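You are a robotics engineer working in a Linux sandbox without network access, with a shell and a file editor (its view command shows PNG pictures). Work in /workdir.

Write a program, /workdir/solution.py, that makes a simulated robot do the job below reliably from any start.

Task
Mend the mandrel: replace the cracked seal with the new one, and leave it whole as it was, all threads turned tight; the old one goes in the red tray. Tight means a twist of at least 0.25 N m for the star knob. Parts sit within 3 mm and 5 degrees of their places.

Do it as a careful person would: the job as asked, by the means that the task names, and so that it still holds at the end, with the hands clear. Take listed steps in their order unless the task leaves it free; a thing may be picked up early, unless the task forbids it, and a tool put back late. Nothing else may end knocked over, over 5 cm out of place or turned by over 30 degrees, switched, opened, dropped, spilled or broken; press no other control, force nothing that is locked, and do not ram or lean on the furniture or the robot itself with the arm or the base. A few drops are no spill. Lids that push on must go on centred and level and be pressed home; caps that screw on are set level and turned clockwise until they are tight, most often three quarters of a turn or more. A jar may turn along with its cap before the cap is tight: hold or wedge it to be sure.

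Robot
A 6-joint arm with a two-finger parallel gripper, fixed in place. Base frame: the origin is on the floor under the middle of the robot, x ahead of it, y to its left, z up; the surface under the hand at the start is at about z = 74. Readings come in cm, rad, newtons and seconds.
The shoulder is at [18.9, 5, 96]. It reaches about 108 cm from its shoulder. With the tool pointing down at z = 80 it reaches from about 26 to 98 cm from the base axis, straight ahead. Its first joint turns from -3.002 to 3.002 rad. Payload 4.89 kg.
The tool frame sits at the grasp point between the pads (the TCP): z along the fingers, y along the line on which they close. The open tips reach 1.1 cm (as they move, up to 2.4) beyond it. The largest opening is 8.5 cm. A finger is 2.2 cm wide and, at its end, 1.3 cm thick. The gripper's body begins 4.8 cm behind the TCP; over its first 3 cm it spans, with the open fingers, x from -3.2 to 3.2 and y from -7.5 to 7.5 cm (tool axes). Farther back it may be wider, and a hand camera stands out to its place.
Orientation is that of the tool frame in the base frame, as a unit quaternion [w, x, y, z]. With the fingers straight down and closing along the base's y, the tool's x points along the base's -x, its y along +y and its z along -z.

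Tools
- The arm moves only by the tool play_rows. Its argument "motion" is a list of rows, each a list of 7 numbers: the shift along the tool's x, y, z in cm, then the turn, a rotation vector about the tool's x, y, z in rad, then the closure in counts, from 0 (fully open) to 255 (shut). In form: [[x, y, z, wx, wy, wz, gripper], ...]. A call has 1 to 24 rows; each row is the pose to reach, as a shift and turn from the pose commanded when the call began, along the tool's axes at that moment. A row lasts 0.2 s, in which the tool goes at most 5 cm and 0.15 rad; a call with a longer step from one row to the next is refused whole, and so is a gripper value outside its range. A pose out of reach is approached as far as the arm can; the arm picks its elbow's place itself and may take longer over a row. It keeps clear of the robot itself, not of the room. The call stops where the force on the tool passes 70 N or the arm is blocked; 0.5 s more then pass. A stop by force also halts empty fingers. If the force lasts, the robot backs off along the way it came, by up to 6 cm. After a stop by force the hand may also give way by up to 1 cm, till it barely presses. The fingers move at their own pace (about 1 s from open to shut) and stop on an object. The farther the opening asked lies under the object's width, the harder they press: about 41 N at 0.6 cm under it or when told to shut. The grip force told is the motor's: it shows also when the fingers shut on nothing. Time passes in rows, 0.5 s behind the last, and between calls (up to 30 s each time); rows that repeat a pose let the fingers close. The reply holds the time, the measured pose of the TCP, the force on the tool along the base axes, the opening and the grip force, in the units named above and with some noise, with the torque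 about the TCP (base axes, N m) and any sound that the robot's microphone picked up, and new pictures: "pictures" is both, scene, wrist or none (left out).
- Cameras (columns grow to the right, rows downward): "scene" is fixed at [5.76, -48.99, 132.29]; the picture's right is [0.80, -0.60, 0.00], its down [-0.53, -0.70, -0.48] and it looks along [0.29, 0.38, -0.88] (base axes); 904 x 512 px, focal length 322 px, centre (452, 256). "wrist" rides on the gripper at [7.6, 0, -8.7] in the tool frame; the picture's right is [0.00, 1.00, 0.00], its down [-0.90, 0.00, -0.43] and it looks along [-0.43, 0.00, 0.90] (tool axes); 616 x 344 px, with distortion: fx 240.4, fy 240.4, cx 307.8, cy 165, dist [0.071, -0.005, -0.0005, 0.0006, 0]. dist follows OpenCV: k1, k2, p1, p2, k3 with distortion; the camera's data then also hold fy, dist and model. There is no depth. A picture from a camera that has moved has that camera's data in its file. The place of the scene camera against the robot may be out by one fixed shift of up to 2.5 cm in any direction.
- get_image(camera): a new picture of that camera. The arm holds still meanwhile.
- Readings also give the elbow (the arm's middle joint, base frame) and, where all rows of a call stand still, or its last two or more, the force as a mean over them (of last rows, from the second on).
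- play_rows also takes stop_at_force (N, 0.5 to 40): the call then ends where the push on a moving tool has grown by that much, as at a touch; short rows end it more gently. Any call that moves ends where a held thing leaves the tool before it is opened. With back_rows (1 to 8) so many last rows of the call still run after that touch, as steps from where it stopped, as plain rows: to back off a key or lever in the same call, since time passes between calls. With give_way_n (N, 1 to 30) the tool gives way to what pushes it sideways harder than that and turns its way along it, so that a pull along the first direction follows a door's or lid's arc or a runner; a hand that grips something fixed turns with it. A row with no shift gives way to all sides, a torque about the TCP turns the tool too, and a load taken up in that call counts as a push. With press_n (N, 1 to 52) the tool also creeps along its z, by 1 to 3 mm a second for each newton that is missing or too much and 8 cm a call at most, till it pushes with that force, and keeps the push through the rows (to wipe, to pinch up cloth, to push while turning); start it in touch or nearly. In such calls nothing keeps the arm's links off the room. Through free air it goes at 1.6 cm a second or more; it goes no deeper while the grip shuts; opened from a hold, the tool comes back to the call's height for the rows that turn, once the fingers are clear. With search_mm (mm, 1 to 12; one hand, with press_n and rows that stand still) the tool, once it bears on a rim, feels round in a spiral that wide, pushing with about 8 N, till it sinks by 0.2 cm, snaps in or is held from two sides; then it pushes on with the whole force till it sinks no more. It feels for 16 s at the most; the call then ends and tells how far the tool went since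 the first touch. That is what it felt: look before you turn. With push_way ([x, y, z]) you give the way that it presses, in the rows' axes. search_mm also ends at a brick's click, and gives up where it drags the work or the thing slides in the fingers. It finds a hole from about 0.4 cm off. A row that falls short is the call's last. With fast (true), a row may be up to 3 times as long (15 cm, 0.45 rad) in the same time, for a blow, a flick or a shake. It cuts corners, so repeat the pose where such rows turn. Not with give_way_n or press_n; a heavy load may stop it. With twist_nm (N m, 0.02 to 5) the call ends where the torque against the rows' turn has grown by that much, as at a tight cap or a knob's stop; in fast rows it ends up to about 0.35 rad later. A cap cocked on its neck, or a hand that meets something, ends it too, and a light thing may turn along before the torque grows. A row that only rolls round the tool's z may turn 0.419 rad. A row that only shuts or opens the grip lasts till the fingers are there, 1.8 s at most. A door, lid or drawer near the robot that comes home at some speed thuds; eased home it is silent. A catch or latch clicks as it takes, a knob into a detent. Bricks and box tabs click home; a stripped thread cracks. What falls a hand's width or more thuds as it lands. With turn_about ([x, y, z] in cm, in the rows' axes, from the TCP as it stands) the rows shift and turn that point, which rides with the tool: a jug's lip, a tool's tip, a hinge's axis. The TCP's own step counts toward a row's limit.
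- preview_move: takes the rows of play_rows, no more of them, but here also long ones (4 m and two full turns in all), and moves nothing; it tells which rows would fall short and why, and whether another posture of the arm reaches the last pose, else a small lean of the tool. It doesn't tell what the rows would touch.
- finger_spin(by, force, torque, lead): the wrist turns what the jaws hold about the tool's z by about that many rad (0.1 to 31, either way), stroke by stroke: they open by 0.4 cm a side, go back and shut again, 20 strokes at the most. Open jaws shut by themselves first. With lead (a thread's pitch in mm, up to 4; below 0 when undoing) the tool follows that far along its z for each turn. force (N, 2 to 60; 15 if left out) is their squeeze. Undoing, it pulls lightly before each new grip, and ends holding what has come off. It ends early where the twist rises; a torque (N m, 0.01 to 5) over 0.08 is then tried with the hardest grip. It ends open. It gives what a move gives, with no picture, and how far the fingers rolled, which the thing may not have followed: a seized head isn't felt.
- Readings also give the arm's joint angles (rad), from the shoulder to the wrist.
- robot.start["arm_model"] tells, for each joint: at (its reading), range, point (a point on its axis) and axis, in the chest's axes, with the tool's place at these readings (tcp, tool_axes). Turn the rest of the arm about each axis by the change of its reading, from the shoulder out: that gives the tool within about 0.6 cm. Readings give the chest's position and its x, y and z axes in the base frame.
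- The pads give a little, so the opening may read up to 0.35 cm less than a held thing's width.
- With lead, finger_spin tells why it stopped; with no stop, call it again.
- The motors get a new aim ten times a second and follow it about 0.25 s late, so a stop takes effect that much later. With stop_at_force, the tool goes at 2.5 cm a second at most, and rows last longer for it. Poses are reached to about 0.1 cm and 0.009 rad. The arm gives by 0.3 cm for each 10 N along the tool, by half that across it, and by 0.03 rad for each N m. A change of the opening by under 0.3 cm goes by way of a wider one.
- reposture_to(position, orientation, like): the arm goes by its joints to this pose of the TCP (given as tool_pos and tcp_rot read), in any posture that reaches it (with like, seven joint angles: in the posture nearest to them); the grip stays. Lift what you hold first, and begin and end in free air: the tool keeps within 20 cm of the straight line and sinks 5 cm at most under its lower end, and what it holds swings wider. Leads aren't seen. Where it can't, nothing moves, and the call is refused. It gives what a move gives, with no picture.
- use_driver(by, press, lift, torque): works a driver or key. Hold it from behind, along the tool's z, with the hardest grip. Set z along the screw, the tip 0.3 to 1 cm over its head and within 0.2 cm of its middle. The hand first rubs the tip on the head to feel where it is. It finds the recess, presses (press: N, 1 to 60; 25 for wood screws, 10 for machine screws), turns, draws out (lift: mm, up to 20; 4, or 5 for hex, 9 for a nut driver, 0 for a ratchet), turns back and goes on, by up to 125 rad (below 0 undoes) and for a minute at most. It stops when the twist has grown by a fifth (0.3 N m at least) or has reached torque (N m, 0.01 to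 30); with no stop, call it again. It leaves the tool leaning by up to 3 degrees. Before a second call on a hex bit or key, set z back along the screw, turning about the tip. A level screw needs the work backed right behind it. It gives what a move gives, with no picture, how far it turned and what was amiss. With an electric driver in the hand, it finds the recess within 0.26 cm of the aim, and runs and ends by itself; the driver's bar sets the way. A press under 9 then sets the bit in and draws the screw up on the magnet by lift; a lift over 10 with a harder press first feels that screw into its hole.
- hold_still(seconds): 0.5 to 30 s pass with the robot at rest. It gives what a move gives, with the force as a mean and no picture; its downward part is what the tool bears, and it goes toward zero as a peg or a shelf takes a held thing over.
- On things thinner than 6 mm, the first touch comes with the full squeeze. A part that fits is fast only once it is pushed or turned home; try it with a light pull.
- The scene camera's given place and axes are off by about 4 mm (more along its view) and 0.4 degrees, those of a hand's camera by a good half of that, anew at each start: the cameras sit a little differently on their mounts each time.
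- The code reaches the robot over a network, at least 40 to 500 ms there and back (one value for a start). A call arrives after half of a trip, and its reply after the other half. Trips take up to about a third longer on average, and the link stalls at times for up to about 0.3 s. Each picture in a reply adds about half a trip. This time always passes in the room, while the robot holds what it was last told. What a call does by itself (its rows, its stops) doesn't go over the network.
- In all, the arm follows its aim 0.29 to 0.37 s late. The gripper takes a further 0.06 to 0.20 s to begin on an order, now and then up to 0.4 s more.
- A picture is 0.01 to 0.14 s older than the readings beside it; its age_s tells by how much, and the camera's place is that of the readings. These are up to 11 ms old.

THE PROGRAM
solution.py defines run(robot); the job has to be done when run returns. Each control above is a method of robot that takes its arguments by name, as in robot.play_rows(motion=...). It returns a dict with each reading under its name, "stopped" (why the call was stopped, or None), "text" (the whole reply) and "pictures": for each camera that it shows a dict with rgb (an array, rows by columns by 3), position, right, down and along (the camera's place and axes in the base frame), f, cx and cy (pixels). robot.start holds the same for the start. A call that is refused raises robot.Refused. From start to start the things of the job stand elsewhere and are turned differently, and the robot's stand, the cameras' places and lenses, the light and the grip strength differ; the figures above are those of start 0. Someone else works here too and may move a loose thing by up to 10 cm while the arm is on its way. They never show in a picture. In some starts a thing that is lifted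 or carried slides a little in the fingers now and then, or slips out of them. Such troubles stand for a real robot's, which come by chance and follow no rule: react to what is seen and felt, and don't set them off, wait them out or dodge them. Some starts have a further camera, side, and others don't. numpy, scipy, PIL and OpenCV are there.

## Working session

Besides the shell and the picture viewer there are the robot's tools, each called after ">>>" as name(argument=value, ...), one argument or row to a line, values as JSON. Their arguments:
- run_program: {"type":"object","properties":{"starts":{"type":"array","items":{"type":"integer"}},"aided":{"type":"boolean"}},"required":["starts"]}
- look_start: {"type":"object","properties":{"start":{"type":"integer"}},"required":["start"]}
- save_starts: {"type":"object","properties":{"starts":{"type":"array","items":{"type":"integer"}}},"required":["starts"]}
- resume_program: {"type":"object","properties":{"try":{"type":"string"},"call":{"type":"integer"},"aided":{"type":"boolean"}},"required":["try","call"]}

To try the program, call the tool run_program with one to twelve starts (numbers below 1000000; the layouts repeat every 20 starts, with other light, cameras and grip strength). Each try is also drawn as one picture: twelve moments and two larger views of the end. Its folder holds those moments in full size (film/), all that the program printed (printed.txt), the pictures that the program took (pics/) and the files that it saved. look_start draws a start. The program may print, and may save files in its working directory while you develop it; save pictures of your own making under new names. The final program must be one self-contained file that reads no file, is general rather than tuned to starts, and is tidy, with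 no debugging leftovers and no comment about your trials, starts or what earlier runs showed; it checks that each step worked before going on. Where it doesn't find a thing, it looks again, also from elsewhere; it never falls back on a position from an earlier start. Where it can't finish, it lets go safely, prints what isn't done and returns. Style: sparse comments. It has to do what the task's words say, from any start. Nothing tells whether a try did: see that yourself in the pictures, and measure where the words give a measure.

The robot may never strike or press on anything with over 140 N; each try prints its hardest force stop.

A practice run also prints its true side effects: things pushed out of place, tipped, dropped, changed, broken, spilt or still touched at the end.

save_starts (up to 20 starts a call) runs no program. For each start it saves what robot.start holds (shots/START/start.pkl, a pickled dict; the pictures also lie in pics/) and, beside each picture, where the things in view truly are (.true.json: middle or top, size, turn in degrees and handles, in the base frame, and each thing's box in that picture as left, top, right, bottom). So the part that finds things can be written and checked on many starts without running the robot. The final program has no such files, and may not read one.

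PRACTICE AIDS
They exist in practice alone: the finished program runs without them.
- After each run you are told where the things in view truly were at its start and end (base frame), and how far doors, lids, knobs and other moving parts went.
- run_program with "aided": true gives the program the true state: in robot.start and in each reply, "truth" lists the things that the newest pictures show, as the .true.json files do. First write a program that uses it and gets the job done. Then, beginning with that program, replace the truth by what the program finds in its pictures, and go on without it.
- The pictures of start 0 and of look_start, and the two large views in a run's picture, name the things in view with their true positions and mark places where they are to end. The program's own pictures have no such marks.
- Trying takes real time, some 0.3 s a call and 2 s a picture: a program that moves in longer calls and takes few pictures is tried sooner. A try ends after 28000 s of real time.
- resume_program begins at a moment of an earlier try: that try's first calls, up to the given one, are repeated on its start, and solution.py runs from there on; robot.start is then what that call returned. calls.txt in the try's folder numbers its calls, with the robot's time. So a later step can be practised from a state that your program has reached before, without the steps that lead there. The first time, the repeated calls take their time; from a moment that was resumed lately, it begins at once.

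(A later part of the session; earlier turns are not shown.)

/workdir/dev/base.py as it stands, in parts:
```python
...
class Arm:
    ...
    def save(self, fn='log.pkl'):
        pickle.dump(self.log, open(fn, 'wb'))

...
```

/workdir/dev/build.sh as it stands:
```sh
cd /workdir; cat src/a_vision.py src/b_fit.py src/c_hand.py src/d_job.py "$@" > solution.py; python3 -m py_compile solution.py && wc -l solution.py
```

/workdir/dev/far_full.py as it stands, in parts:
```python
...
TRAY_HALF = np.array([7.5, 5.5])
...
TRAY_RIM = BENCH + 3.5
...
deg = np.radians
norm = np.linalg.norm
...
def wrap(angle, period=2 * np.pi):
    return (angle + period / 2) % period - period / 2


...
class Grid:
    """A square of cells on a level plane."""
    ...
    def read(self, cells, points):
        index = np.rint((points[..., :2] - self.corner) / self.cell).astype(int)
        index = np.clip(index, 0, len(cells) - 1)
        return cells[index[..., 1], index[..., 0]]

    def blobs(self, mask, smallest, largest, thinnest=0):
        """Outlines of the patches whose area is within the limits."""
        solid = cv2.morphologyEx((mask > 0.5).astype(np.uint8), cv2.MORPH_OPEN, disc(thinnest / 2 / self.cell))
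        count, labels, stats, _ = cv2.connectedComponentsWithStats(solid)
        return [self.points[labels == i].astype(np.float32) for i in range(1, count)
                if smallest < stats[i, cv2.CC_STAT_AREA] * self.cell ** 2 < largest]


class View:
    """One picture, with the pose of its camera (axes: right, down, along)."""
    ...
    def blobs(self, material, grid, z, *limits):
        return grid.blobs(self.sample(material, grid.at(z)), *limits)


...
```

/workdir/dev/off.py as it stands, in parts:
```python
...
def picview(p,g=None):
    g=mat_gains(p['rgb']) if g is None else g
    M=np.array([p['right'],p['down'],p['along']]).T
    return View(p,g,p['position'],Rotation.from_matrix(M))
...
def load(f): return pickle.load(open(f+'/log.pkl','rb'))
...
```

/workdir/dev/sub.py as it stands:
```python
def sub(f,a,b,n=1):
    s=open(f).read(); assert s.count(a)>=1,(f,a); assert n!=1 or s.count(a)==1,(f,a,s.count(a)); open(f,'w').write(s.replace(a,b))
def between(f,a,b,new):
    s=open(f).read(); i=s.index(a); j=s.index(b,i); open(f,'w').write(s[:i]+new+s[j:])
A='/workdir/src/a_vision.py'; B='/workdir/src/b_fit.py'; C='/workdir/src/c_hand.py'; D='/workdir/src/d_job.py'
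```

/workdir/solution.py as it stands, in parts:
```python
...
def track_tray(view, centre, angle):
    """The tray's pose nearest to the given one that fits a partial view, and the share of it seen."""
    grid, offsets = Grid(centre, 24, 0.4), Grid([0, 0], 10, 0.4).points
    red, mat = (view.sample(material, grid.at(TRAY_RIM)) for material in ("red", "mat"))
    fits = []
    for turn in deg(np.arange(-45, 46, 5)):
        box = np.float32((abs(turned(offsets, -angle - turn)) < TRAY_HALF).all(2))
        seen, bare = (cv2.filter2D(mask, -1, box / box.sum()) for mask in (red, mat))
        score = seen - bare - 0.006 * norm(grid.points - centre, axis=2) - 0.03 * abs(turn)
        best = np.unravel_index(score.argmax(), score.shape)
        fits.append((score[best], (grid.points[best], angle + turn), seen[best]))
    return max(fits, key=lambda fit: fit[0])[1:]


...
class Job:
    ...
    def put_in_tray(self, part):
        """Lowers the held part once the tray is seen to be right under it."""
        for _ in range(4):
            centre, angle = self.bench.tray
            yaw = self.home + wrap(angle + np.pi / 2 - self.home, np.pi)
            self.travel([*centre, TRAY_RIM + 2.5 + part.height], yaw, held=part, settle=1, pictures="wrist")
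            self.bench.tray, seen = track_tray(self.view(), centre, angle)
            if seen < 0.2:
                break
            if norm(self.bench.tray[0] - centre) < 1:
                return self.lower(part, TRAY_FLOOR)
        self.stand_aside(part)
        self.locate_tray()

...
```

```bash
cd /workdir; cat dev/off.py; cat > dev/t13.py <<'E'
exec(open('dev/off.py').read())
import glob
rows=[]
for f in sorted(glob.glob('runs/0[23]*/views.pkl')):
    V=pickle.load(open(f,'rb'))
    for v in V:
        t=[x for x in (v['truth'] or []) if x['name']=='tray']
        if not t or v['gains'] is None or v['stud'] is None: continue
        view=View(v['picture'],v['gains'],v['position'],Rotation.from_matrix(v['rotation']))
        for blob in view.blobs("red", Grid(v['stud'], 40, 0.25), TRAY_RIM - 0.5, 110, 280, 1.0):
            centre,(a,b),angle=cv2.minAreaRect(blob)
            if (abs(sorted([a, b], reverse=True) - 2 * TRAY_HALF - 0.6) < 1.6).all():
                ang=deg(angle)+(a<b)*np.pi/2
                rows.append([norm(np.array(centre)-t[0]['centre'][:2]), abs(np.degrees(wrap(ang-deg(t[0]['yaw']),np.pi))), cv2.contourArea(cv2.convexHull(blob))/(a*b), max(a,b), min(a,b), 'locate_tray' in v['who']])
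                break
np.save('dev/tray_rows.npy',np.array(rows))
E
time timeout 560 python3 dev/t13.py
```

```text
import pickle,sys,glob,json,time
for f in sorted(glob.glob('/workdir/src/[ab]_*.py')): exec(open(f).read())
np.set_printoptions(precision=2,suppress=True,linewidth=200)
def picview(p,g=None):
    g=mat_gains(p['rgb']) if g is None else g
    M=np.array([p['right'],p['down'],p['along']]).T
    return View(p,g,p['position'],Rotation.from_matrix(M))
def paint(v):
    C=dict(mat=(60,130,60),grey=(150,150,150),white=(255,255,255),blue=(255,80,0),red=(0,0,200),brown=(0,255,255),orange=(0,140,255),dark=(255,0,255))
    im=np.zeros(v.masks['mat'].shape+(3,),np.float32)
    for k,c in C.items():
        a=v.masks[k][...,None]; im=im*(1-a)+a*np.array(c)
    return im.astype(np.uint8)
def sheet(ims,cols,out,sc=1):
    ims=[cv2.resize(i,None,fx=sc,fy=sc,interpolation=cv2.INTER_AREA if sc<1 else cv2.INTER_CUBIC) for i in ims]
    while len(ims)%cols: ims.append(np.zeros_like(ims[0]))
    cv2.imwrite(out,np.vstack([np.hstack(ims[i:i+cols]) for i in range(0,len(ims),cols)]))
def load(f): return pickle.load(open(f+'/log.pkl','rb'))
def pics(L,name): return [r for n,r in L if n==name and 'wrist' in r.get('pictures',{})]
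def truth(r,name):
    t=[x for x in r['truth'] if x['name']==name]; return t[0] if t else None
real	4m38.339s
user	3m52.168s
sys	0m28.900s
```

```bash
cd /workdir; python3 - <<'E'
import numpy as np
R=np.load('dev/tray_rows.npy'); print(len(R))
for lo,hi in ((0,.7),(.7,.75),(.75,.8),(.8,.85),(.85,.88),(.88,.9),(.9,.92),(.92,.94),(.94,.96),(.96,1.01)):
    m=(R[:,2]>=lo)&(R[:,2]<hi)
    if m.any(): print(f'fill {lo}-{hi}: n={m.sum():4d} loc={int(R[m,5].sum()):3d} pos med {np.median(R[m,0]):.2f} max {R[m,0].max():.2f} | angle med {np.median(R[m,1]):.1f} max {R[m,1].max():.1f} n>15deg {(R[m,1]>15).sum()}')
print(np.sort(R[R[:,5]>0,2])[:10].round(3))
E
```

```text
1732
fill 0-0.7: n=  11 loc=  0 pos med 0.69 max 2.40 | angle med 0.4 max 1.4 n>15deg 0
fill 0.7-0.75: n=  45 loc=  0 pos med 0.44 max 1.70 | angle med 0.5 max 4.7 n>15deg 0
fill 0.75-0.8: n=  55 loc=  0 pos med 0.64 max 2.64 | angle med 1.0 max 5.7 n>15deg 0
fill 0.8-0.85: n=  99 loc=  0 pos med 0.90 max 3.28 | angle med 0.5 max 89.1 n>15deg 1
fill 0.85-0.88: n=  69 loc=  0 pos med 0.54 max 2.88 | angle med 0.5 max 16.5 n>15deg 1
fill 0.88-0.9: n=  49 loc=  0 pos med 0.34 max 2.46 | angle med 0.4 max 1.6 n>15deg 0
fill 0.9-0.92: n=  75 loc=  0 pos med 0.59 max 2.84 | angle med 0.4 max 6.0 n>15deg 0
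fill 0.92-0.94: n=  77 loc=  0 pos med 0.56 max 2.73 | angle med 0.6 max 1.7 n>15deg 0
fill 0.94-0.96: n=  81 loc=  1 pos med 0.30 max 1.99 | angle med 0.5 max 1.5 n>15deg 0
fill 0.96-1.01: n=1171 loc=431 pos med 0.16 max 1.05 | angle med 0.4 max 1.7 n>15deg 0
[0.955 0.962 0.965 0.965 0.967 0.967 0.967 0.967 0.967 0.967]
```

```bash
cd /workdir; cp solution.py dev/clean_v2.py; python3 - <<'E'
exec(open('dev/sub.py').read())
sub(A,"np.arange(-45, 46, 5)","np.arange(-90, 90, 5)")
sub(D,"            if norm(self.bench.tray[0] - centre) < 1:\n","            if norm(self.bench.tray[0] - centre) < 1 and abs(self.bench.tray[1] - angle) < deg(20):\n")
E
cat > dev/t14.py <<'E'
exec(open('dev/off.py').read())
rng=np.random.default_rng(0); rows=[]
for f in sorted(glob.glob('runs/0[23]*/views.pkl')):
    for v in pickle.load(open(f,'rb')):
        t=[x for x in (v['truth'] or []) if x['name']=='tray']
        if not t or 'put_in_tray' not in v['who'][-2:]: continue
        view=View(v['picture'],v['gains'],v['position'],Rotation.from_matrix(v['rotation']))
        c,a=np.array(t[0]['centre'][:2]),deg(t[0]['yaw'])
        for k,(dc,da) in enumerate(((0,0),(rng.uniform(-3,3,2),deg(rng.uniform(60,120))))):
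            (c2,a2),seen=track_tray(view,c+dc,a+da)
            rows.append([k,norm(c2-c),abs(np.degrees(wrap(a2-a,np.pi))),seen])
R=np.array(rows)
for k in (0,1):
    m=R[:,0]==k; print(k,m.sum(),'pos',np.quantile(R[m,1],[.5,.95,1]),'angle',np.quantile(R[m,2],[.5,.95,1]),'seen',np.quantile(R[m,3],[0,.05,.5]), 'bad',(R[m,2]>15).sum())
for n in (146,147):
    d=json.load(open(f'runs/035_start13536/pics/{n}_wrist.json')); d['rgb']=cv2.imread(f'runs/035_start13536/pics/{n}_wrist.png')[...,::-1].copy()
    (c,a),s=track_tray(picview(d),np.array([20.5,-58.]),deg(63)); print(n,c,np.degrees(wrap(a,np.pi)),s,'true 17.6 -55.8 -39')
E
time timeout 560 python3 dev/t14.py
```

```text
0 132 pos [0.4  0.57 1.2 ] angle [0. 0. 5.] seen [0.42 0.48 0.62] bad 0
1 132 pos [0.29 0.7  1.22] angle [1.44 3.76 5.11] seen [0.41 0.48 0.62] bad 0
146 [ 17.7 -56. ] -36.999999999999986 0.65915805 true 17.6 -55.8 -39
147 [ 17.7 -56. ] -36.999999999999986 0.60842204 true 17.6 -55.8 -39
real	2m45.887s
user	2m15.152s
sys	0m15.588s
```

```bash
cd /workdir; sh dev/build.sh; diff dev/clean_v2.py solution.py; awk 'length>120' solution.py | wc -l; ls runs shots | grep -E "(^|start)(91536|470016|15280|663301|80842|309563|52704|777785|26126|994807|148|61489|433370|8891|250652|19473|706514|37755|582997|44238|120959|868686|3054|655496)$"
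```

```text
1203 solution.py
243c243
<     for turn in deg(np.arange(-45, 46, 5)):
---
>     for turn in deg(np.arange(-90, 90, 5)):
1037c1037
<             if norm(self.bench.tray[0] - centre) < 1:
---
>             if norm(self.bench.tray[0] - centre) < 1 and abs(self.bench.tray[1] - angle) < deg(20):
0
027_start148
148
```

>>> run_program(
  starts=[91536,15280,663301,80842,309563,52704,777785,26126,994807,70148,61489,433370],
)

```text
start 91536: the program ran to its end; ended at 821 s after 317 calls; force stops 0; side effects: none; picture: runs/036_start91536/film.png
truly, at the start (base frame, cm): new seal middle [51.7, -50.8, 74.9], turned 173.0 degrees; star knob middle [40.0, -51.0, 80.9], turned -180.0 degrees; cracked seal middle [40.0, -51.0, 78.3], turned -180.0 degrees; red tray top [17.6, -55.8, 74.4], turned 141.0 degrees
truly, at the end (base frame, cm): new seal middle [40.0, -51.0, 78.3], turned 169.0 degrees; star knob middle [40.0, -51.0, 80.9], turned 24.0 degrees; cracked seal middle [17.6, -55.8, 75.3], turned 140.0 degrees; red tray top [17.6, -55.8, 74.4], turned 141.0 degrees; tray middle [17.6, -55.8, 75.7], turned 141.0 degrees; leaflet middle [63.3, -69.3, 87.3], turned 178.0 degrees
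truly, parts that move: ball valve lever turns from 90 (shut) to 0 (open) degrees: 0 at the start, 0 to 0 on the way, 0 at the end
The star knob took a twist of 0.60 N m.

start 15280: the program ran to its end; ended at 769 s after 304 calls; force stops 0; side effects: none; picture: runs/036_start15280/film.png
truly, at the start (base frame, cm): new seal middle [53.7, -58.7, 74.9], turned -89.0 degrees; star knob middle [35.0, -51.0, 80.9], turned -180.0 degrees; cracked seal middle [35.0, -51.0, 78.3], turned -180.0 degrees; red tray top [12.3, -51.7, 74.4], turned -151.0 degrees; tray middle [12.3, -51.7, 75.7], turned -151.0 degrees
truly, at the end (base frame, cm): new seal middle [35.0, -50.9, 78.3], turned -87.0 degrees; star knob middle [35.0, -51.0, 80.9], turned 90.0 degrees; cracked seal middle [12.5, -51.7, 75.3], turned -151.0 degrees; red tray top [12.3, -51.7, 74.4], turned -151.0 degrees; tray middle [12.3, -51.7, 75.7], turned -151.0 degrees; leaflet middle [54.2, -75.8, 87.3], turned 174.0 degrees
truly, parts that move: ball valve lever turns from 90 (shut) to 0 (open) degrees: 0 at the start, 0 to 0 on the way, 0 at the end
The star knob took a twist of 0.51 N m.

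start 663301: the program ran to its end; ended at 796 s after 295 calls; force stops 0; side effects: none; picture: runs/036_start663301/film.png
truly, at the start (base frame, cm): new seal middle [39.4, -73.6, 74.9], turned -117.0 degrees; star knob middle [35.0, -56.0, 80.9], turned 180.0 degrees; cracked seal middle [35.0, -56.0, 78.3], turned 180.0 degrees; red tray top [14.2, -67.0, 74.4], turned -179.0 degrees; brass coupling middle [-11.0, -89.0, 75.4], turned 150.0 degrees; ball valve lever middle [0.6, -91.5, 78.8], turned to 0.0 degrees (shut 90.0, open 0.0); ball valve middle [2.0, -91.0, 76.2], turned -160.0 degrees; tray middle [14.2, -67.0, 75.7], turned -179.0 degrees
truly, at the end (base frame, cm): new seal middle [35.0, -56.0, 78.3], turned -120.0 degrees; star knob middle [35.0, -56.0, 80.9], turned 102.0 degrees; cracked seal middle [14.2, -67.2, 75.3], turned -180.0 degrees; red tray top [14.2, -67.0, 74.4], turned -179.0 degrees; tray middle [14.2, -67.0, 75.7], turned -179.0 degrees; leaflet middle [51.7, -92.7, 87.3], turned -177.0 degrees
truly, parts that move: ball valve lever turns from 90 (shut) to 0 (open) degrees: 0 at the start, 0 to 0 on the way, 0 at the end
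The star knob took a twist of 0.70 N m.

start 80842: the program ran to its end; ended at 809 s after 307 calls; force stops 0; side effects: none; picture: runs/036_start80842/film.png
truly, at the start (base frame, cm): new seal middle [48.6, -56.4, 74.9], turned 89.0 degrees; star knob middle [45.0, -46.0, 80.9], turned 180.0 degrees; cracked seal middle [45.0, -46.0, 78.3], turned 180.0 degrees; red tray top [27.5, -42.0, 74.4], turned 156.0 degrees; tray middle [27.5, -42.0, 75.7], turned 156.0 degrees; ball valve lever middle [10.6, -81.5, 78.8], turned to 0.0 degrees (shut 90.0, open 0.0); ball valve middle [12.0, -81.0, 76.2], turned -160.0 degrees
truly, at the end (base frame, cm): new seal middle [44.9, -46.0, 78.3], turned 44.0 degrees; star knob middle [45.0, -46.0, 80.9], turned -150.0 degrees; cracked seal middle [27.4, -42.0, 75.3], turned 161.0 degrees; red tray top [27.5, -42.0, 74.4], turned 156.0 degrees; tray middle [27.5, -42.0, 75.7], turned 156.0 degrees; leaflet middle [76.7, -64.2, 87.3], turned -175.0 degrees
truly, parts that move: ball valve lever turns from 90 (shut) to 0 (open) degrees: 0 at the start, 0 to 0 on the way, 0 at the end
The star knob took a twist of 0.56 N m.

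start 309563: the program ran to its end; ended at 717 s after 287 calls; force stops 0; side effects: none; picture: runs/036_start309563/film.png
truly, at the start (base frame, cm): new seal middle [52.0, -54.8, 74.9], turned 129.0 degrees; star knob middle [40.0, -46.0, 80.9], turned -180.0 degrees; cracked seal middle [40.0, -46.0, 78.3], turned -180.0 degrees; red tray top [22.2, -47.5, 74.4], turned 162.0 degrees; tray middle [22.2, -47.5, 75.7], turned 162.0 degrees
truly, at the end (base frame, cm): new seal middle [40.0, -46.0, 78.3], turned 127.0 degrees; star knob middle [40.0, -46.0, 80.9], turned 89.0 degrees; cracked seal middle [22.2, -47.6, 75.3], turned 162.0 degrees; red tray top [22.2, -47.5, 74.4], turned 162.0 degrees; tray middle [22.2, -47.5, 75.7], turned 162.0 degrees; leaflet middle [64.5, -74.7, 87.3], turned 169.0 degrees
truly, parts that move: ball valve lever turns from 90 (shut) to 0 (open) degrees: 0 at the start, 0 to 0 on the way, 0 at the end
The star knob took a twist of 0.49 N m.

start 52704: the program ran to its end; ended at 722 s after 287 calls; force stops 0; side effects: none; picture: runs/036_start52704/film.png
truly, at the start (base frame, cm): new seal middle [59.1, -49.7, 74.9], turned 83.0 degrees; star knob middle [45.0, -51.0, 80.9], turned -180.0 degrees; cracked seal middle [45.0, -51.0, 78.3], turned -180.0 degrees; red tray top [26.8, -45.5, 74.4], turned 148.0 degrees; tray middle [26.8, -45.5, 75.7], turned 148.0 degrees
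truly, at the end (base frame, cm): new seal middle [45.0, -51.0, 78.3], turned 80.0 degrees; star knob middle [45.0, -51.0, 80.9], turned 87.0 degrees; cracked seal middle [26.6, -45.7, 75.3], turned 147.0 degrees; red tray top [26.8, -45.5, 74.4], turned 148.0 degrees; tray middle [26.8, -45.5, 75.7], turned 148.0 degrees; leaflet middle [57.5, -86.7, 87.3], turned 173.0 degrees
truly, parts that move: ball valve lever turns from 90 (shut) to 0 (open) degrees: 0 at the start, 0 to 0 on the way, 0 at the end
The star knob took a twist of 0.46 N m.

start 777785: the program ran to its end; ended at 886 s after 362 calls; force stops 0; side effects: none; picture: runs/036_start777785/film.png
truly, at the start (base frame, cm): new seal middle [63.2, -54.0, 74.9], turned 85.0 degrees; star knob middle [50.0, -51.0, 80.9], turned -180.0 degrees; cracked seal middle [50.0, -51.0, 78.3], turned -180.0 degrees; red tray top [32.1, -41.5, 74.4], turned -164.0 degrees; tray middle [32.1, -41.5, 75.7], turned -164.0 degrees
truly, at the end (base frame, cm): new seal middle [50.0, -51.0, 78.3], turned 86.0 degrees; star knob middle [50.0, -51.0, 80.9], turned -27.0 degrees; cracked seal middle [32.2, -41.5, 75.3], turned -164.0 degrees; red tray top [32.1, -41.5, 74.4], turned -164.0 degrees; tray middle [32.1, -41.5, 75.7], turned -164.0 degrees; leaflet middle [71.2, -80.9, 87.3], turned -175.0 degrees
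The new seal slipped out of the fingers; looking for it.
The star knob slipped out of the fingers; looking for it.
The star knob took a twist of 0.65 N m.

start 26126: the program ran to its end; ended at 856 s after 351 calls; force stops 0; side effects: none; picture: runs/036_start26126/film.png
truly, at the start (base frame, cm): new seal middle [71.8, -64.9, 74.9], turned -151.0 degrees; star knob middle [50.0, -51.0, 80.9], turned 180.0 degrees; cracked seal middle [50.0, -51.0, 78.3], turned 180.0 degrees; red tray top [31.3, -64.5, 74.4], turned -157.0 degrees; ball valve lever middle [15.6, -86.5, 78.8], turned to 0.0 degrees (shut 90.0, open 0.0); brass coupling middle [4.0, -84.0, 75.4], turned 150.0 degrees; tray middle [31.3, -64.5, 75.7], turned -157.0 degrees; ball valve middle [17.0, -86.0, 76.2], turned -160.0 degrees
truly, at the end (base frame, cm): new seal middle [50.0, -51.1, 78.3], turned 174.0 degrees; star knob middle [50.0, -51.0, 80.9], turned 27.0 degrees; cracked seal middle [31.3, -64.5, 75.3], turned -157.0 degrees; red tray top [31.3, -64.5, 74.4], turned -157.0 degrees; tray middle [31.3, -64.5, 75.7], turned -157.0 degrees; leaflet middle [73.5, -83.7, 87.3], turned 176.0 degrees
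truly, parts that move: ball valve lever turns from 90 (shut) to 0 (open) degrees: 0 at the start, 0 to 0 on the way, 0 at the end
The star knob took a twist of 0.73 N m.

start 994807: the program ran to its end; ended at 785 s after 291 calls; force stops 0; side effects: none; picture: runs/036_start994807/film.png
truly, at the start (base frame, cm): new seal middle [58.6, -64.8, 74.9], turned 119.0 degrees; star knob middle [40.0, -56.0, 80.9], turned 180.0 degrees; cracked seal middle [40.0, -56.0, 78.3], turned 180.0 degrees; red tray top [21.3, -62.3, 74.4], turned 169.0 degrees; tray middle [21.3, -62.3, 75.7], turned 169.0 degrees
truly, at the end (base frame, cm): new seal middle [39.9, -56.0, 78.3], turned 119.0 degrees; star knob middle [40.0, -56.0, 80.9], turned 101.0 degrees; cracked seal middle [21.8, -62.0, 75.3], turned 169.0 degrees; red tray top [21.3, -62.3, 74.4], turned 169.0 degrees; tray middle [21.3, -62.3, 75.7], turned 169.0 degrees; leaflet middle [59.0, -85.4, 87.3], turned 173.0 degrees
truly, parts that move: ball valve lever turns from 90 (shut) to 0 (open) degrees: 0 at the start, 0 to 0 on the way, 0 at the end
The star knob took a twist of 0.45 N m.

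start 70148: the program ran to its end; ended at 803 s after 303 calls; force stops 0; side effects: none; picture: runs/036_start70148/film.png
truly, at the start (base frame, cm): new seal middle [61.4, -49.7, 74.9], turned 6.0 degrees; star knob middle [50.0, -51.0, 80.9], turned -180.0 degrees; cracked seal middle [50.0, -51.0, 78.3], turned -180.0 degrees; red tray top [34.6, -49.5, 74.4], turned 176.0 degrees
truly, at the end (base frame, cm): new seal middle [50.1, -51.0, 78.3], turned 20.0 degrees; star knob middle [50.0, -51.0, 80.9], turned -135.0 degrees; cracked seal middle [34.7, -49.7, 75.3], turned 176.0 degrees; red tray top [34.6, -49.5, 74.4], turned 176.0 degrees; tray middle [34.6, -49.5, 75.7], turned 176.0 degrees; leaflet middle [62.5, -88.5, 87.3], turned 177.0 degrees
truly, parts that move: ball valve lever turns from 90 (shut) to 0 (open) degrees: 0 at the start, 0 to 0 on the way, 0 at the end
The star knob took a twist of 0.53 N m.

start 61489: the program ran to its end; ended at 885 s after 339 calls; force stops 0; side effects: none; picture: runs/036_start61489/film.png
truly, at the start (base frame, cm): new seal middle [53.9, -57.4, 74.9], turned -86.0 degrees; star knob middle [35.0, -51.0, 80.9], turned 180.0 degrees; cracked seal middle [35.0, -51.0, 78.3], turned 180.0 degrees; red tray top [17.7, -54.7, 74.4], turned -162.0 degrees; brass coupling middle [-11.0, -84.0, 75.4], turned 150.0 degrees; ball valve lever middle [0.6, -86.5, 78.8], turned to 0.0 degrees (shut 90.0, open 0.0); ball valve middle [2.0, -86.0, 76.2], turned -160.0 degrees; tray middle [17.7, -54.7, 75.7], turned -162.0 degrees
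truly, at the end (base frame, cm): new seal middle [35.0, -51.0, 78.3], turned -136.0 degrees; star knob middle [35.0, -51.0, 80.9], turned 92.0 degrees; cracked seal middle [17.8, -54.9, 75.3], turned -162.0 degrees; red tray top [17.7, -54.7, 74.4], turned -162.0 degrees; tray middle [17.7, -54.7, 75.7], turned -162.0 degrees; leaflet middle [51.1, -88.6, 87.3], turned -176.0 degrees
truly, parts that move: ball valve lever turns from 90 (shut) to 0 (open) degrees: 0 at the start, 0 to 0 on the way, 0 at the end
The star knob took a twist of 0.45 N m.

start 433370: the program ran to its end; ended at 835 s after 290 calls; force stops 0; side effects: none; picture: runs/036_start433370/film.png
truly, at the start (base frame, cm): new seal middle [35.6, -32.8, 74.9], turned 123.0 degrees; star knob middle [45.0, -46.0, 80.9], turned 180.0 degrees; cracked seal middle [45.0, -46.0, 78.3], turned 180.0 degrees; red tray top [23.4, -52.8, 74.4], turned 172.0 degrees; tray middle [23.4, -52.8, 75.7], turned 172.0 degrees
truly, at the end (base frame, cm): new seal middle [45.0, -46.0, 78.3], turned 123.0 degrees; star knob middle [45.0, -46.0, 80.9], turned 31.0 degrees; cracked seal middle [23.5, -52.9, 75.3], turned 173.0 degrees; red tray top [23.4, -52.8, 74.4], turned 172.0 degrees; tray middle [23.4, -52.8, 75.7], turned 172.0 degrees; leaflet middle [72.7, -63.6, 87.3], turned -162.0 degrees
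truly, parts that move: ball valve lever turns from 90 (shut) to 0 (open) degrees: 0 at the start, 0 to 0 on the way, 0 at the end
The star knob took a twist of 0.50 N m.
```

>>> run_program(
  starts=[8891,250652,19473,706514,37755,470016,582997,44238,120959,868686,3054,655496],
)

```text
start 8891: the program ran to its end; ended at 777 s after 290 calls; force stops 0; side effects: none; picture: runs/037_start8891/film.png
truly, at the start (base frame, cm): new seal middle [55.7, -62.7, 74.9], turned 122.0 degrees; star knob middle [40.0, -56.0, 80.9], turned 180.0 degrees; cracked seal middle [40.0, -56.0, 78.3], turned 180.0 degrees; red tray top [20.6, -55.6, 74.4], turned -152.0 degrees; brass coupling middle [-6.0, -89.0, 75.4], turned 150.0 degrees; ball valve lever middle [5.6, -91.5, 78.8], turned to 0.0 degrees (shut 90.0, open 0.0); ball valve middle [7.0, -91.0, 76.2], turned -160.0 degrees; tray middle [20.6, -55.6, 75.7], turned -152.0 degrees
truly, at the end (base frame, cm): new seal middle [40.0, -56.0, 78.3], turned 124.0 degrees; star knob middle [40.0, -56.0, 80.9], turned 104.0 degrees; cracked seal middle [20.7, -55.8, 75.3], turned -153.0 degrees; red tray top [20.6, -55.6, 74.4], turned -152.0 degrees; tray middle [20.6, -55.6, 75.7], turned -152.0 degrees; leaflet middle [52.6, -90.6, 87.3], turned 174.0 degrees
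truly, parts that move: ball valve lever turns from 90 (shut) to 0 (open) degrees: 0 at the start, 0 to 0 on the way, 0 at the end
The star knob took a twist of 0.62 N m.

start 250652: the program ran to its end; ended at 839 s after 314 calls; force stops 0; side effects: none; picture: runs/037_start250652/film.png
truly, at the start (base frame, cm): new seal middle [38.3, -46.3, 74.9], turned -38.0 degrees; star knob middle [30.0, -56.0, 80.9], turned 180.0 degrees; cracked seal middle [30.0, -56.0, 78.3], turned 180.0 degrees; red tray top [6.6, -62.9, 74.4], turned -164.0 degrees; brass coupling middle [-16.0, -89.0, 75.4], turned 150.0 degrees; ball valve lever middle [-4.4, -91.5, 78.8], turned to 0.0 degrees (shut 90.0, open 0.0); ball valve middle [-3.0, -91.0, 76.2], turned -160.0 degrees; tray middle [6.6, -62.9, 75.7], turned -164.0 degrees
truly, at the end (base frame, cm): new seal middle [30.0, -56.0, 78.3], turned -38.0 degrees; star knob middle [30.0, -56.0, 80.9], turned 75.0 degrees; cracked seal middle [6.4, -62.9, 75.3], turned -164.0 degrees; red tray top [6.6, -62.9, 74.4], turned -164.0 degrees; tray middle [6.6, -62.9, 75.7], turned -164.0 degrees; leaflet middle [48.4, -84.1, 87.3], turned -177.0 degrees
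truly, parts that move: ball valve lever turns from 90 (shut) to 0 (open) degrees: 0 at the start, 0 to 0 on the way, 0 at the end
The star knob took a twist of 0.83 N m.

start 19473: the program ran to its end; ended at 855 s after 306 calls; force stops 0; side effects: none; picture: runs/037_start19473/film.png
truly, at the start (base frame, cm): new seal middle [43.3, -67.0, 74.9], turned -49.0 degrees; star knob middle [35.0, -56.0, 80.9], turned -180.0 degrees; cracked seal middle [35.0, -56.0, 78.3], turned -180.0 degrees; red tray top [19.2, -48.4, 74.4], turned 160.0 degrees; tray middle [19.2, -48.4, 75.7], turned 160.0 degrees
truly, at the end (base frame, cm): new seal middle [35.0, -56.0, 78.3], turned -55.0 degrees; star knob middle [35.0, -56.0, 80.9], turned 103.0 degrees; cracked seal middle [19.3, -48.3, 75.3], turned 160.0 degrees; red tray top [19.2, -48.4, 74.4], turned 160.0 degrees; tray middle [19.2, -48.4, 75.7], turned 160.0 degrees; leaflet middle [60.8, -84.9, 87.3], turned -178.0 degrees
The star knob took a twist of 0.57 N m.

start 706514: the program ran to its end; ended at 795 s after 293 calls; force stops 0; side effects: none; picture: runs/037_start706514/film.png
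truly, at the start (base frame, cm): new seal middle [74.1, -55.4, 74.9], turned -154.0 degrees; star knob middle [50.0, -61.0, 80.9], turned -180.0 degrees; cracked seal middle [50.0, -61.0, 78.3], turned -180.0 degrees; red tray top [30.0, -65.9, 74.4], turned -168.0 degrees; tray middle [30.0, -65.9, 75.7], turned -168.0 degrees
truly, at the end (base frame, cm): new seal middle [50.0, -61.0, 78.3], turned 170.0 degrees; star knob middle [50.0, -61.0, 80.9], turned -134.0 degrees; cracked seal middle [29.9, -65.7, 75.3], turned -168.0 degrees; red tray top [30.0, -65.9, 74.4], turned -168.0 degrees; tray middle [30.0, -65.9, 75.7], turned -168.0 degrees; leaflet middle [64.6, -93.4, 87.3], turned -174.0 degrees
truly, parts that move: ball valve lever turns from 90 (shut) to 0 (open) degrees: 0 at the start, 0 to 0 on the way, 0 at the end
The star knob took a twist of 0.47 N m.

start 37755: the program ran to its end; ended at 797 s after 306 calls; force stops 0; side effects: none; picture: runs/037_start37755/film.png
truly, at the start (base frame, cm): new seal middle [68.9, -37.8, 74.9], turned -142.0 degrees; star knob middle [50.0, -46.0, 80.9], turned 180.0 degrees; cracked seal middle [50.0, -46.0, 78.3], turned 180.0 degrees; red tray top [32.5, -56.9, 74.4], turned 176.0 degrees; tray middle [32.5, -56.9, 75.7], turned 176.0 degrees
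truly, at the end (base frame, cm): new seal middle [50.0, -46.0, 78.3], turned -146.0 degrees; star knob middle [50.0, -46.0, 80.9], turned 29.0 degrees; cracked seal middle [32.7, -55.8, 75.3], turned 178.0 degrees; red tray top [32.5, -56.9, 74.4], turned 176.0 degrees; tray middle [32.5, -56.9, 75.7], turned 176.0 degrees; leaflet middle [81.0, -68.0, 87.3], turned 167.0 degrees
truly, parts that move: ball valve lever turns from 90 (shut) to 0 (open) degrees: 0 at the start, 0 to 0 on the way, 0 at the end
The star knob slipped out of the fingers; looking for it.
The cracked seal slipped out of the fingers; looking for it.
The star knob took a twist of 0.57 N m.

start 470016: the program ran to its end; ended at 1013 s after 361 calls; force stops 0; side effects: none; picture: runs/037_start470016/film.png
truly, at the start (base frame, cm): new seal middle [51.7, -50.8, 74.9], turned 173.0 degrees; star knob middle [40.0, -51.0, 80.9], turned -180.0 degrees; cracked seal middle [40.0, -51.0, 78.3], turned -180.0 degrees; red tray top [17.6, -55.8, 74.4], turned 141.0 degrees; tray middle [17.6, -55.8, 75.7], turned 141.0 degrees
truly, at the end (base frame, cm): new seal middle [40.0, -51.0, 78.3], turned 170.0 degrees; star knob middle [40.0, -51.0, 80.9], turned 76.0 degrees; cracked seal middle [17.4, -55.9, 75.3], turned 141.0 degrees; red tray top [17.6, -55.8, 74.4], turned 141.0 degrees; tray middle [17.6, -55.8, 75.7], turned 141.0 degrees; leaflet middle [63.3, -69.3, 87.3], turned 178.0 degrees
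truly, parts that move: ball valve lever turns from 90 (shut) to 0 (open) degrees: 0 at the start, 0 to 0 on the way, 0 at the end
The star knob slipped out of the fingers; looking for it.
The star knob took a twist of 0.61 N m.

start 582997: the program ran to its end; ended at 747 s after 294 calls; force stops 0; side effects: none; picture: runs/037_start582997/film.png
truly, at the start (base frame, cm): new seal middle [55.9, -42.1, 74.9], turned 31.0 degrees; star knob middle [40.0, -46.0, 80.9], turned -180.0 degrees; cracked seal middle [40.0, -46.0, 78.3], turned -180.0 degrees; red tray top [24.6, -38.8, 74.4], turned 174.0 degrees; ball valve lever middle [5.6, -81.5, 78.8], turned to 0.0 degrees (shut 90.0, open 0.0); ball valve middle [7.0, -81.0, 76.2], turned -160.0 degrees; brass coupling middle [-6.0, -79.0, 75.4], turned 150.0 degrees; tray middle [24.6, -38.8, 75.7], turned 174.0 degrees
truly, at the end (base frame, cm): new seal middle [40.0, -46.0, 78.3], turned 32.0 degrees; star knob middle [40.0, -46.0, 80.9], turned 165.0 degrees; cracked seal middle [24.7, -38.7, 75.3], turned 174.0 degrees; red tray top [24.6, -38.8, 74.4], turned 174.0 degrees; tray middle [24.6, -38.8, 75.7], turned 174.0 degrees; leaflet middle [69.0, -62.8, 87.3], turned -180.0 degrees
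truly, parts that move: ball valve lever turns from 90 (shut) to 0 (open) degrees: 0 at the start, 0 to 0 on the way, 0 at the end
The star knob took a twist of 0.54 N m.

start 44238: the program ran to its end; ended at 764 s after 291 calls; force stops 0; side effects: none; picture: runs/037_start44238/film.png
truly, at the start (base frame, cm): new seal middle [54.3, -63.9, 74.9], turned -52.0 degrees; star knob middle [40.0, -56.0, 80.9], turned 180.0 degrees; cracked seal middle [40.0, -56.0, 78.3], turned 180.0 degrees; red tray top [17.2, -64.9, 74.4], turned 164.0 degrees; brass coupling middle [-6.0, -89.0, 75.4], turned 150.0 degrees; ball valve lever middle [5.6, -91.5, 78.8], turned to 0.0 degrees (shut 90.0, open 0.0); ball valve middle [7.0, -91.0, 76.2], turned -160.0 degrees; tray middle [17.2, -64.9, 75.7], turned 164.0 degrees
truly, at the end (base frame, cm): new seal middle [40.0, -56.0, 78.3], turned -54.0 degrees; star knob middle [40.0, -56.0, 80.9], turned 105.0 degrees; cracked seal middle [17.3, -64.8, 75.3], turned 166.0 degrees; red tray top [17.2, -64.9, 74.4], turned 164.0 degrees; tray middle [17.2, -64.9, 75.7], turned 164.0 degrees; leaflet middle [62.5, -86.0, 87.3], turned -179.0 degrees
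truly, parts that move: ball valve lever turns from 90 (shut) to 0 (open) degrees: 0 at the start, 0 to 0 on the way, 0 at the end
The star knob took a twist of 0.69 N m.

start 120959: the program ran to its end; ended at 870 s after 332 calls; force stops 0; side effects: none; picture: runs/037_start120959/film.png
truly, at the start (base frame, cm): new seal middle [46.6, -54.4, 74.9], turned -145.0 degrees; star knob middle [35.0, -51.0, 80.9], turned 180.0 degrees; cracked seal middle [35.0, -51.0, 78.3], turned 180.0 degrees; red tray top [12.6, -52.7, 74.4], turned 151.0 degrees; brass coupling middle [-11.0, -84.0, 75.4], turned 150.0 degrees; ball valve lever middle [0.6, -86.5, 78.8], turned to 0.0 degrees (shut 90.0, open 0.0); ball valve middle [2.0, -86.0, 76.2], turned -160.0 degrees; tray middle [12.6, -52.7, 75.7], turned 151.0 degrees
truly, at the end (base frame, cm): new seal middle [35.0, -51.0, 78.3], turned 101.0 degrees; star knob middle [35.0, -51.0, 80.9], turned 105.0 degrees; cracked seal middle [12.5, -52.9, 75.3], turned 157.0 degrees; red tray top [12.6, -52.7, 74.4], turned 151.0 degrees; tray middle [12.6, -52.7, 75.7], turned 151.0 degrees; leaflet middle [51.3, -82.7, 87.3], turned -177.0 degrees
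truly, parts that move: ball valve lever turns from 90 (shut) to 0 (open) degrees: 0 at the start, 0 to 0 on the way, 0 at the end
The new seal slipped out of the fingers; looking for it.
The star knob took a twist of 0.57 N m.

start 868686: the program ran to its end; ended at 836 s after 335 calls; force stops 0; side effects: none; picture: runs/037_start868686/film.png
truly, at the start (base frame, cm): new seal middle [71.8, -64.9, 74.9], turned -151.0 degrees; star knob middle [50.0, -51.0, 80.9], turned 180.0 degrees; cracked seal middle [50.0, -51.0, 78.3], turned 180.0 degrees; red tray top [31.3, -64.5, 74.4], turned -157.0 degrees
truly, at the end (base frame, cm): new seal middle [50.0, -51.0, 78.3], turned 175.0 degrees; star knob middle [50.0, -51.0, 80.9], turned -137.0 degrees; cracked seal middle [31.3, -64.6, 75.3], turned -157.0 degrees; red tray top [31.3, -64.5, 74.4], turned -157.0 degrees; tray middle [31.3, -64.5, 75.7], turned -157.0 degrees; leaflet middle [73.5, -83.7, 87.3], turned 176.0 degrees
truly, parts that move: ball valve lever turns from 90 (shut) to 0 (open) degrees: 0 at the start, 0 to 0 on the way, 0 at the end
The star knob took a twist of 0.69 N m.

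start 3054: the program ran to its end; ended at 829 s after 312 calls; force stops 0; side effects: none; picture: runs/037_start3054/film.png
truly, at the start (base frame, cm): new seal middle [74.1, -55.4, 74.9], turned -154.0 degrees; star knob middle [50.0, -61.0, 80.9], turned 180.0 degrees; cracked seal middle [50.0, -61.0, 78.3], turned 180.0 degrees; red tray top [29.9, -65.9, 74.4], turned -168.0 degrees
truly, at the end (base frame, cm): new seal middle [50.0, -61.1, 78.3], turned -150.0 degrees; star knob middle [50.0, -61.0, 80.9], turned -135.0 degrees; cracked seal middle [29.9, -65.9, 75.3], turned -169.0 degrees; red tray top [29.9, -65.9, 74.4], turned -168.0 degrees; tray middle [29.9, -65.9, 75.7], turned -168.0 degrees; leaflet middle [64.6, -93.4, 87.3], turned -174.0 degrees
truly, parts that move: ball valve lever turns from 90 (shut) to 0 (open) degrees: 0 at the start, 0 to 0 on the way, 0 at the end
The star knob took a twist of 0.50 N m.

start 655496: the program ran to its end; ended at 738 s after 289 calls; force stops 0; side effects: none; picture: runs/037_start655496/film.png
truly, at the start (base frame, cm): new seal middle [51.7, -50.8, 74.9], turned 173.0 degrees; star knob middle [40.0, -51.0, 80.9], turned -180.0 degrees; cracked seal middle [40.0, -51.0, 78.3], turned -180.0 degrees; red tray top [17.6, -55.8, 74.4], turned 141.0 degrees; leaflet middle [63.3, -69.3, 87.3], turned 178.0 degrees; tray middle [17.6, -55.8, 75.7], turned 141.0 degrees
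truly, at the end (base frame, cm): new seal middle [40.0, -51.0, 78.3], turned 172.0 degrees; star knob middle [40.0, -51.0, 80.9], turned 104.0 degrees; cracked seal middle [17.6, -55.7, 75.3], turned 141.0 degrees; red tray top [17.6, -55.8, 74.4], turned 141.0 degrees; leaflet middle [63.3, -69.3, 87.3], turned 178.0 degrees; tray middle [17.6, -55.8, 75.7], turned 141.0 degrees
truly, parts that move: ball valve lever turns from 90 (shut) to 0 (open) degrees: 0 at the start, 0 to 0 on the way, 0 at the end
The star knob took a twist of 0.65 N m.
```

```bash
cd /workdir; cmp solution.py runs/037_start3054/solution.py && cmp solution.py runs/036_start91536/solution.py && echo same; grep -l slipped runs/03[67]_*/printed.txt | wc -l; cat runs/03[67]_*/printed.txt | grep -c slipped; cat runs/03[67]_*/printed.txt | grep -c Stopped; cat runs/03[67]_*/printed.txt | grep -o "[0-9.]* N m" | sort -n | sed -n '1p;$p'; grep -n "#" solution.py | grep -v -- "-----"; grep -n "open(\|pickle\|truth\|sleep" solution.py; python3 - <<'E'
import cv2, glob, numpy as np
ims=[]
for f in sorted(glob.glob('runs/03[67]_*/film.png')):
    I=cv2.imread(f)[620:980,640:1280]; I=cv2.resize(I,(400,225),interpolation=cv2.INTER_AREA)
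    cv2.putText(I,f.split('start')[1].split('/')[0],(4,16),0,0.5,(255,255,255),2); ims.append(I)
cv2.imwrite('dev/ends.png',np.vstack([np.hstack(ims[i:i+4]) for i in range(0,24,4)]))
E
```

```text
same
4
6
0
0.45 N m
0.83 N m
379:            # What is seen but not drawn may be a shadow or another thing, so it counts less.
656:        # The instruction card leans back from its foot.
696:TIGHT = 0.4  # N m, with a margin over what is asked
921:            # The hand leans far only one way, so a lying knob's head should be on the camera's side.
```

View /workdir/dev/ends.png

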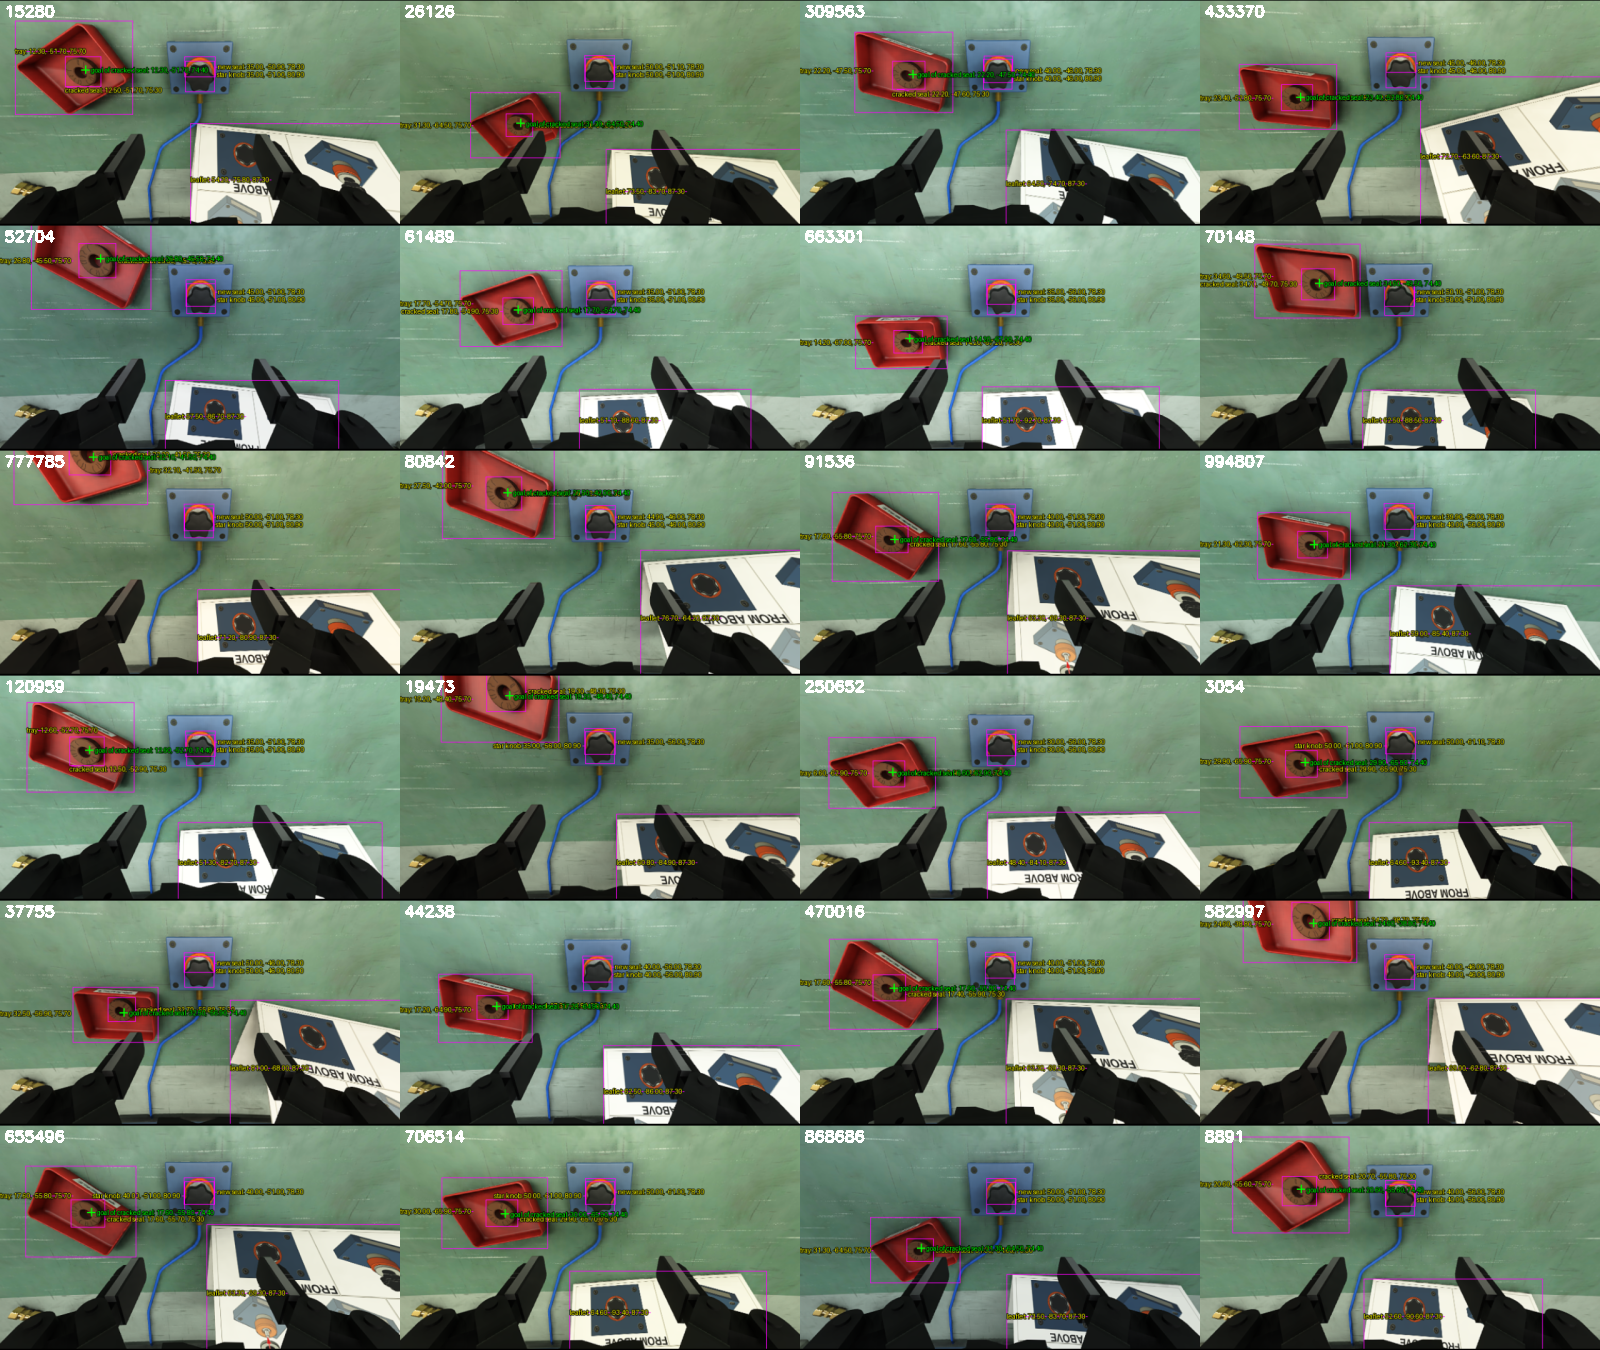

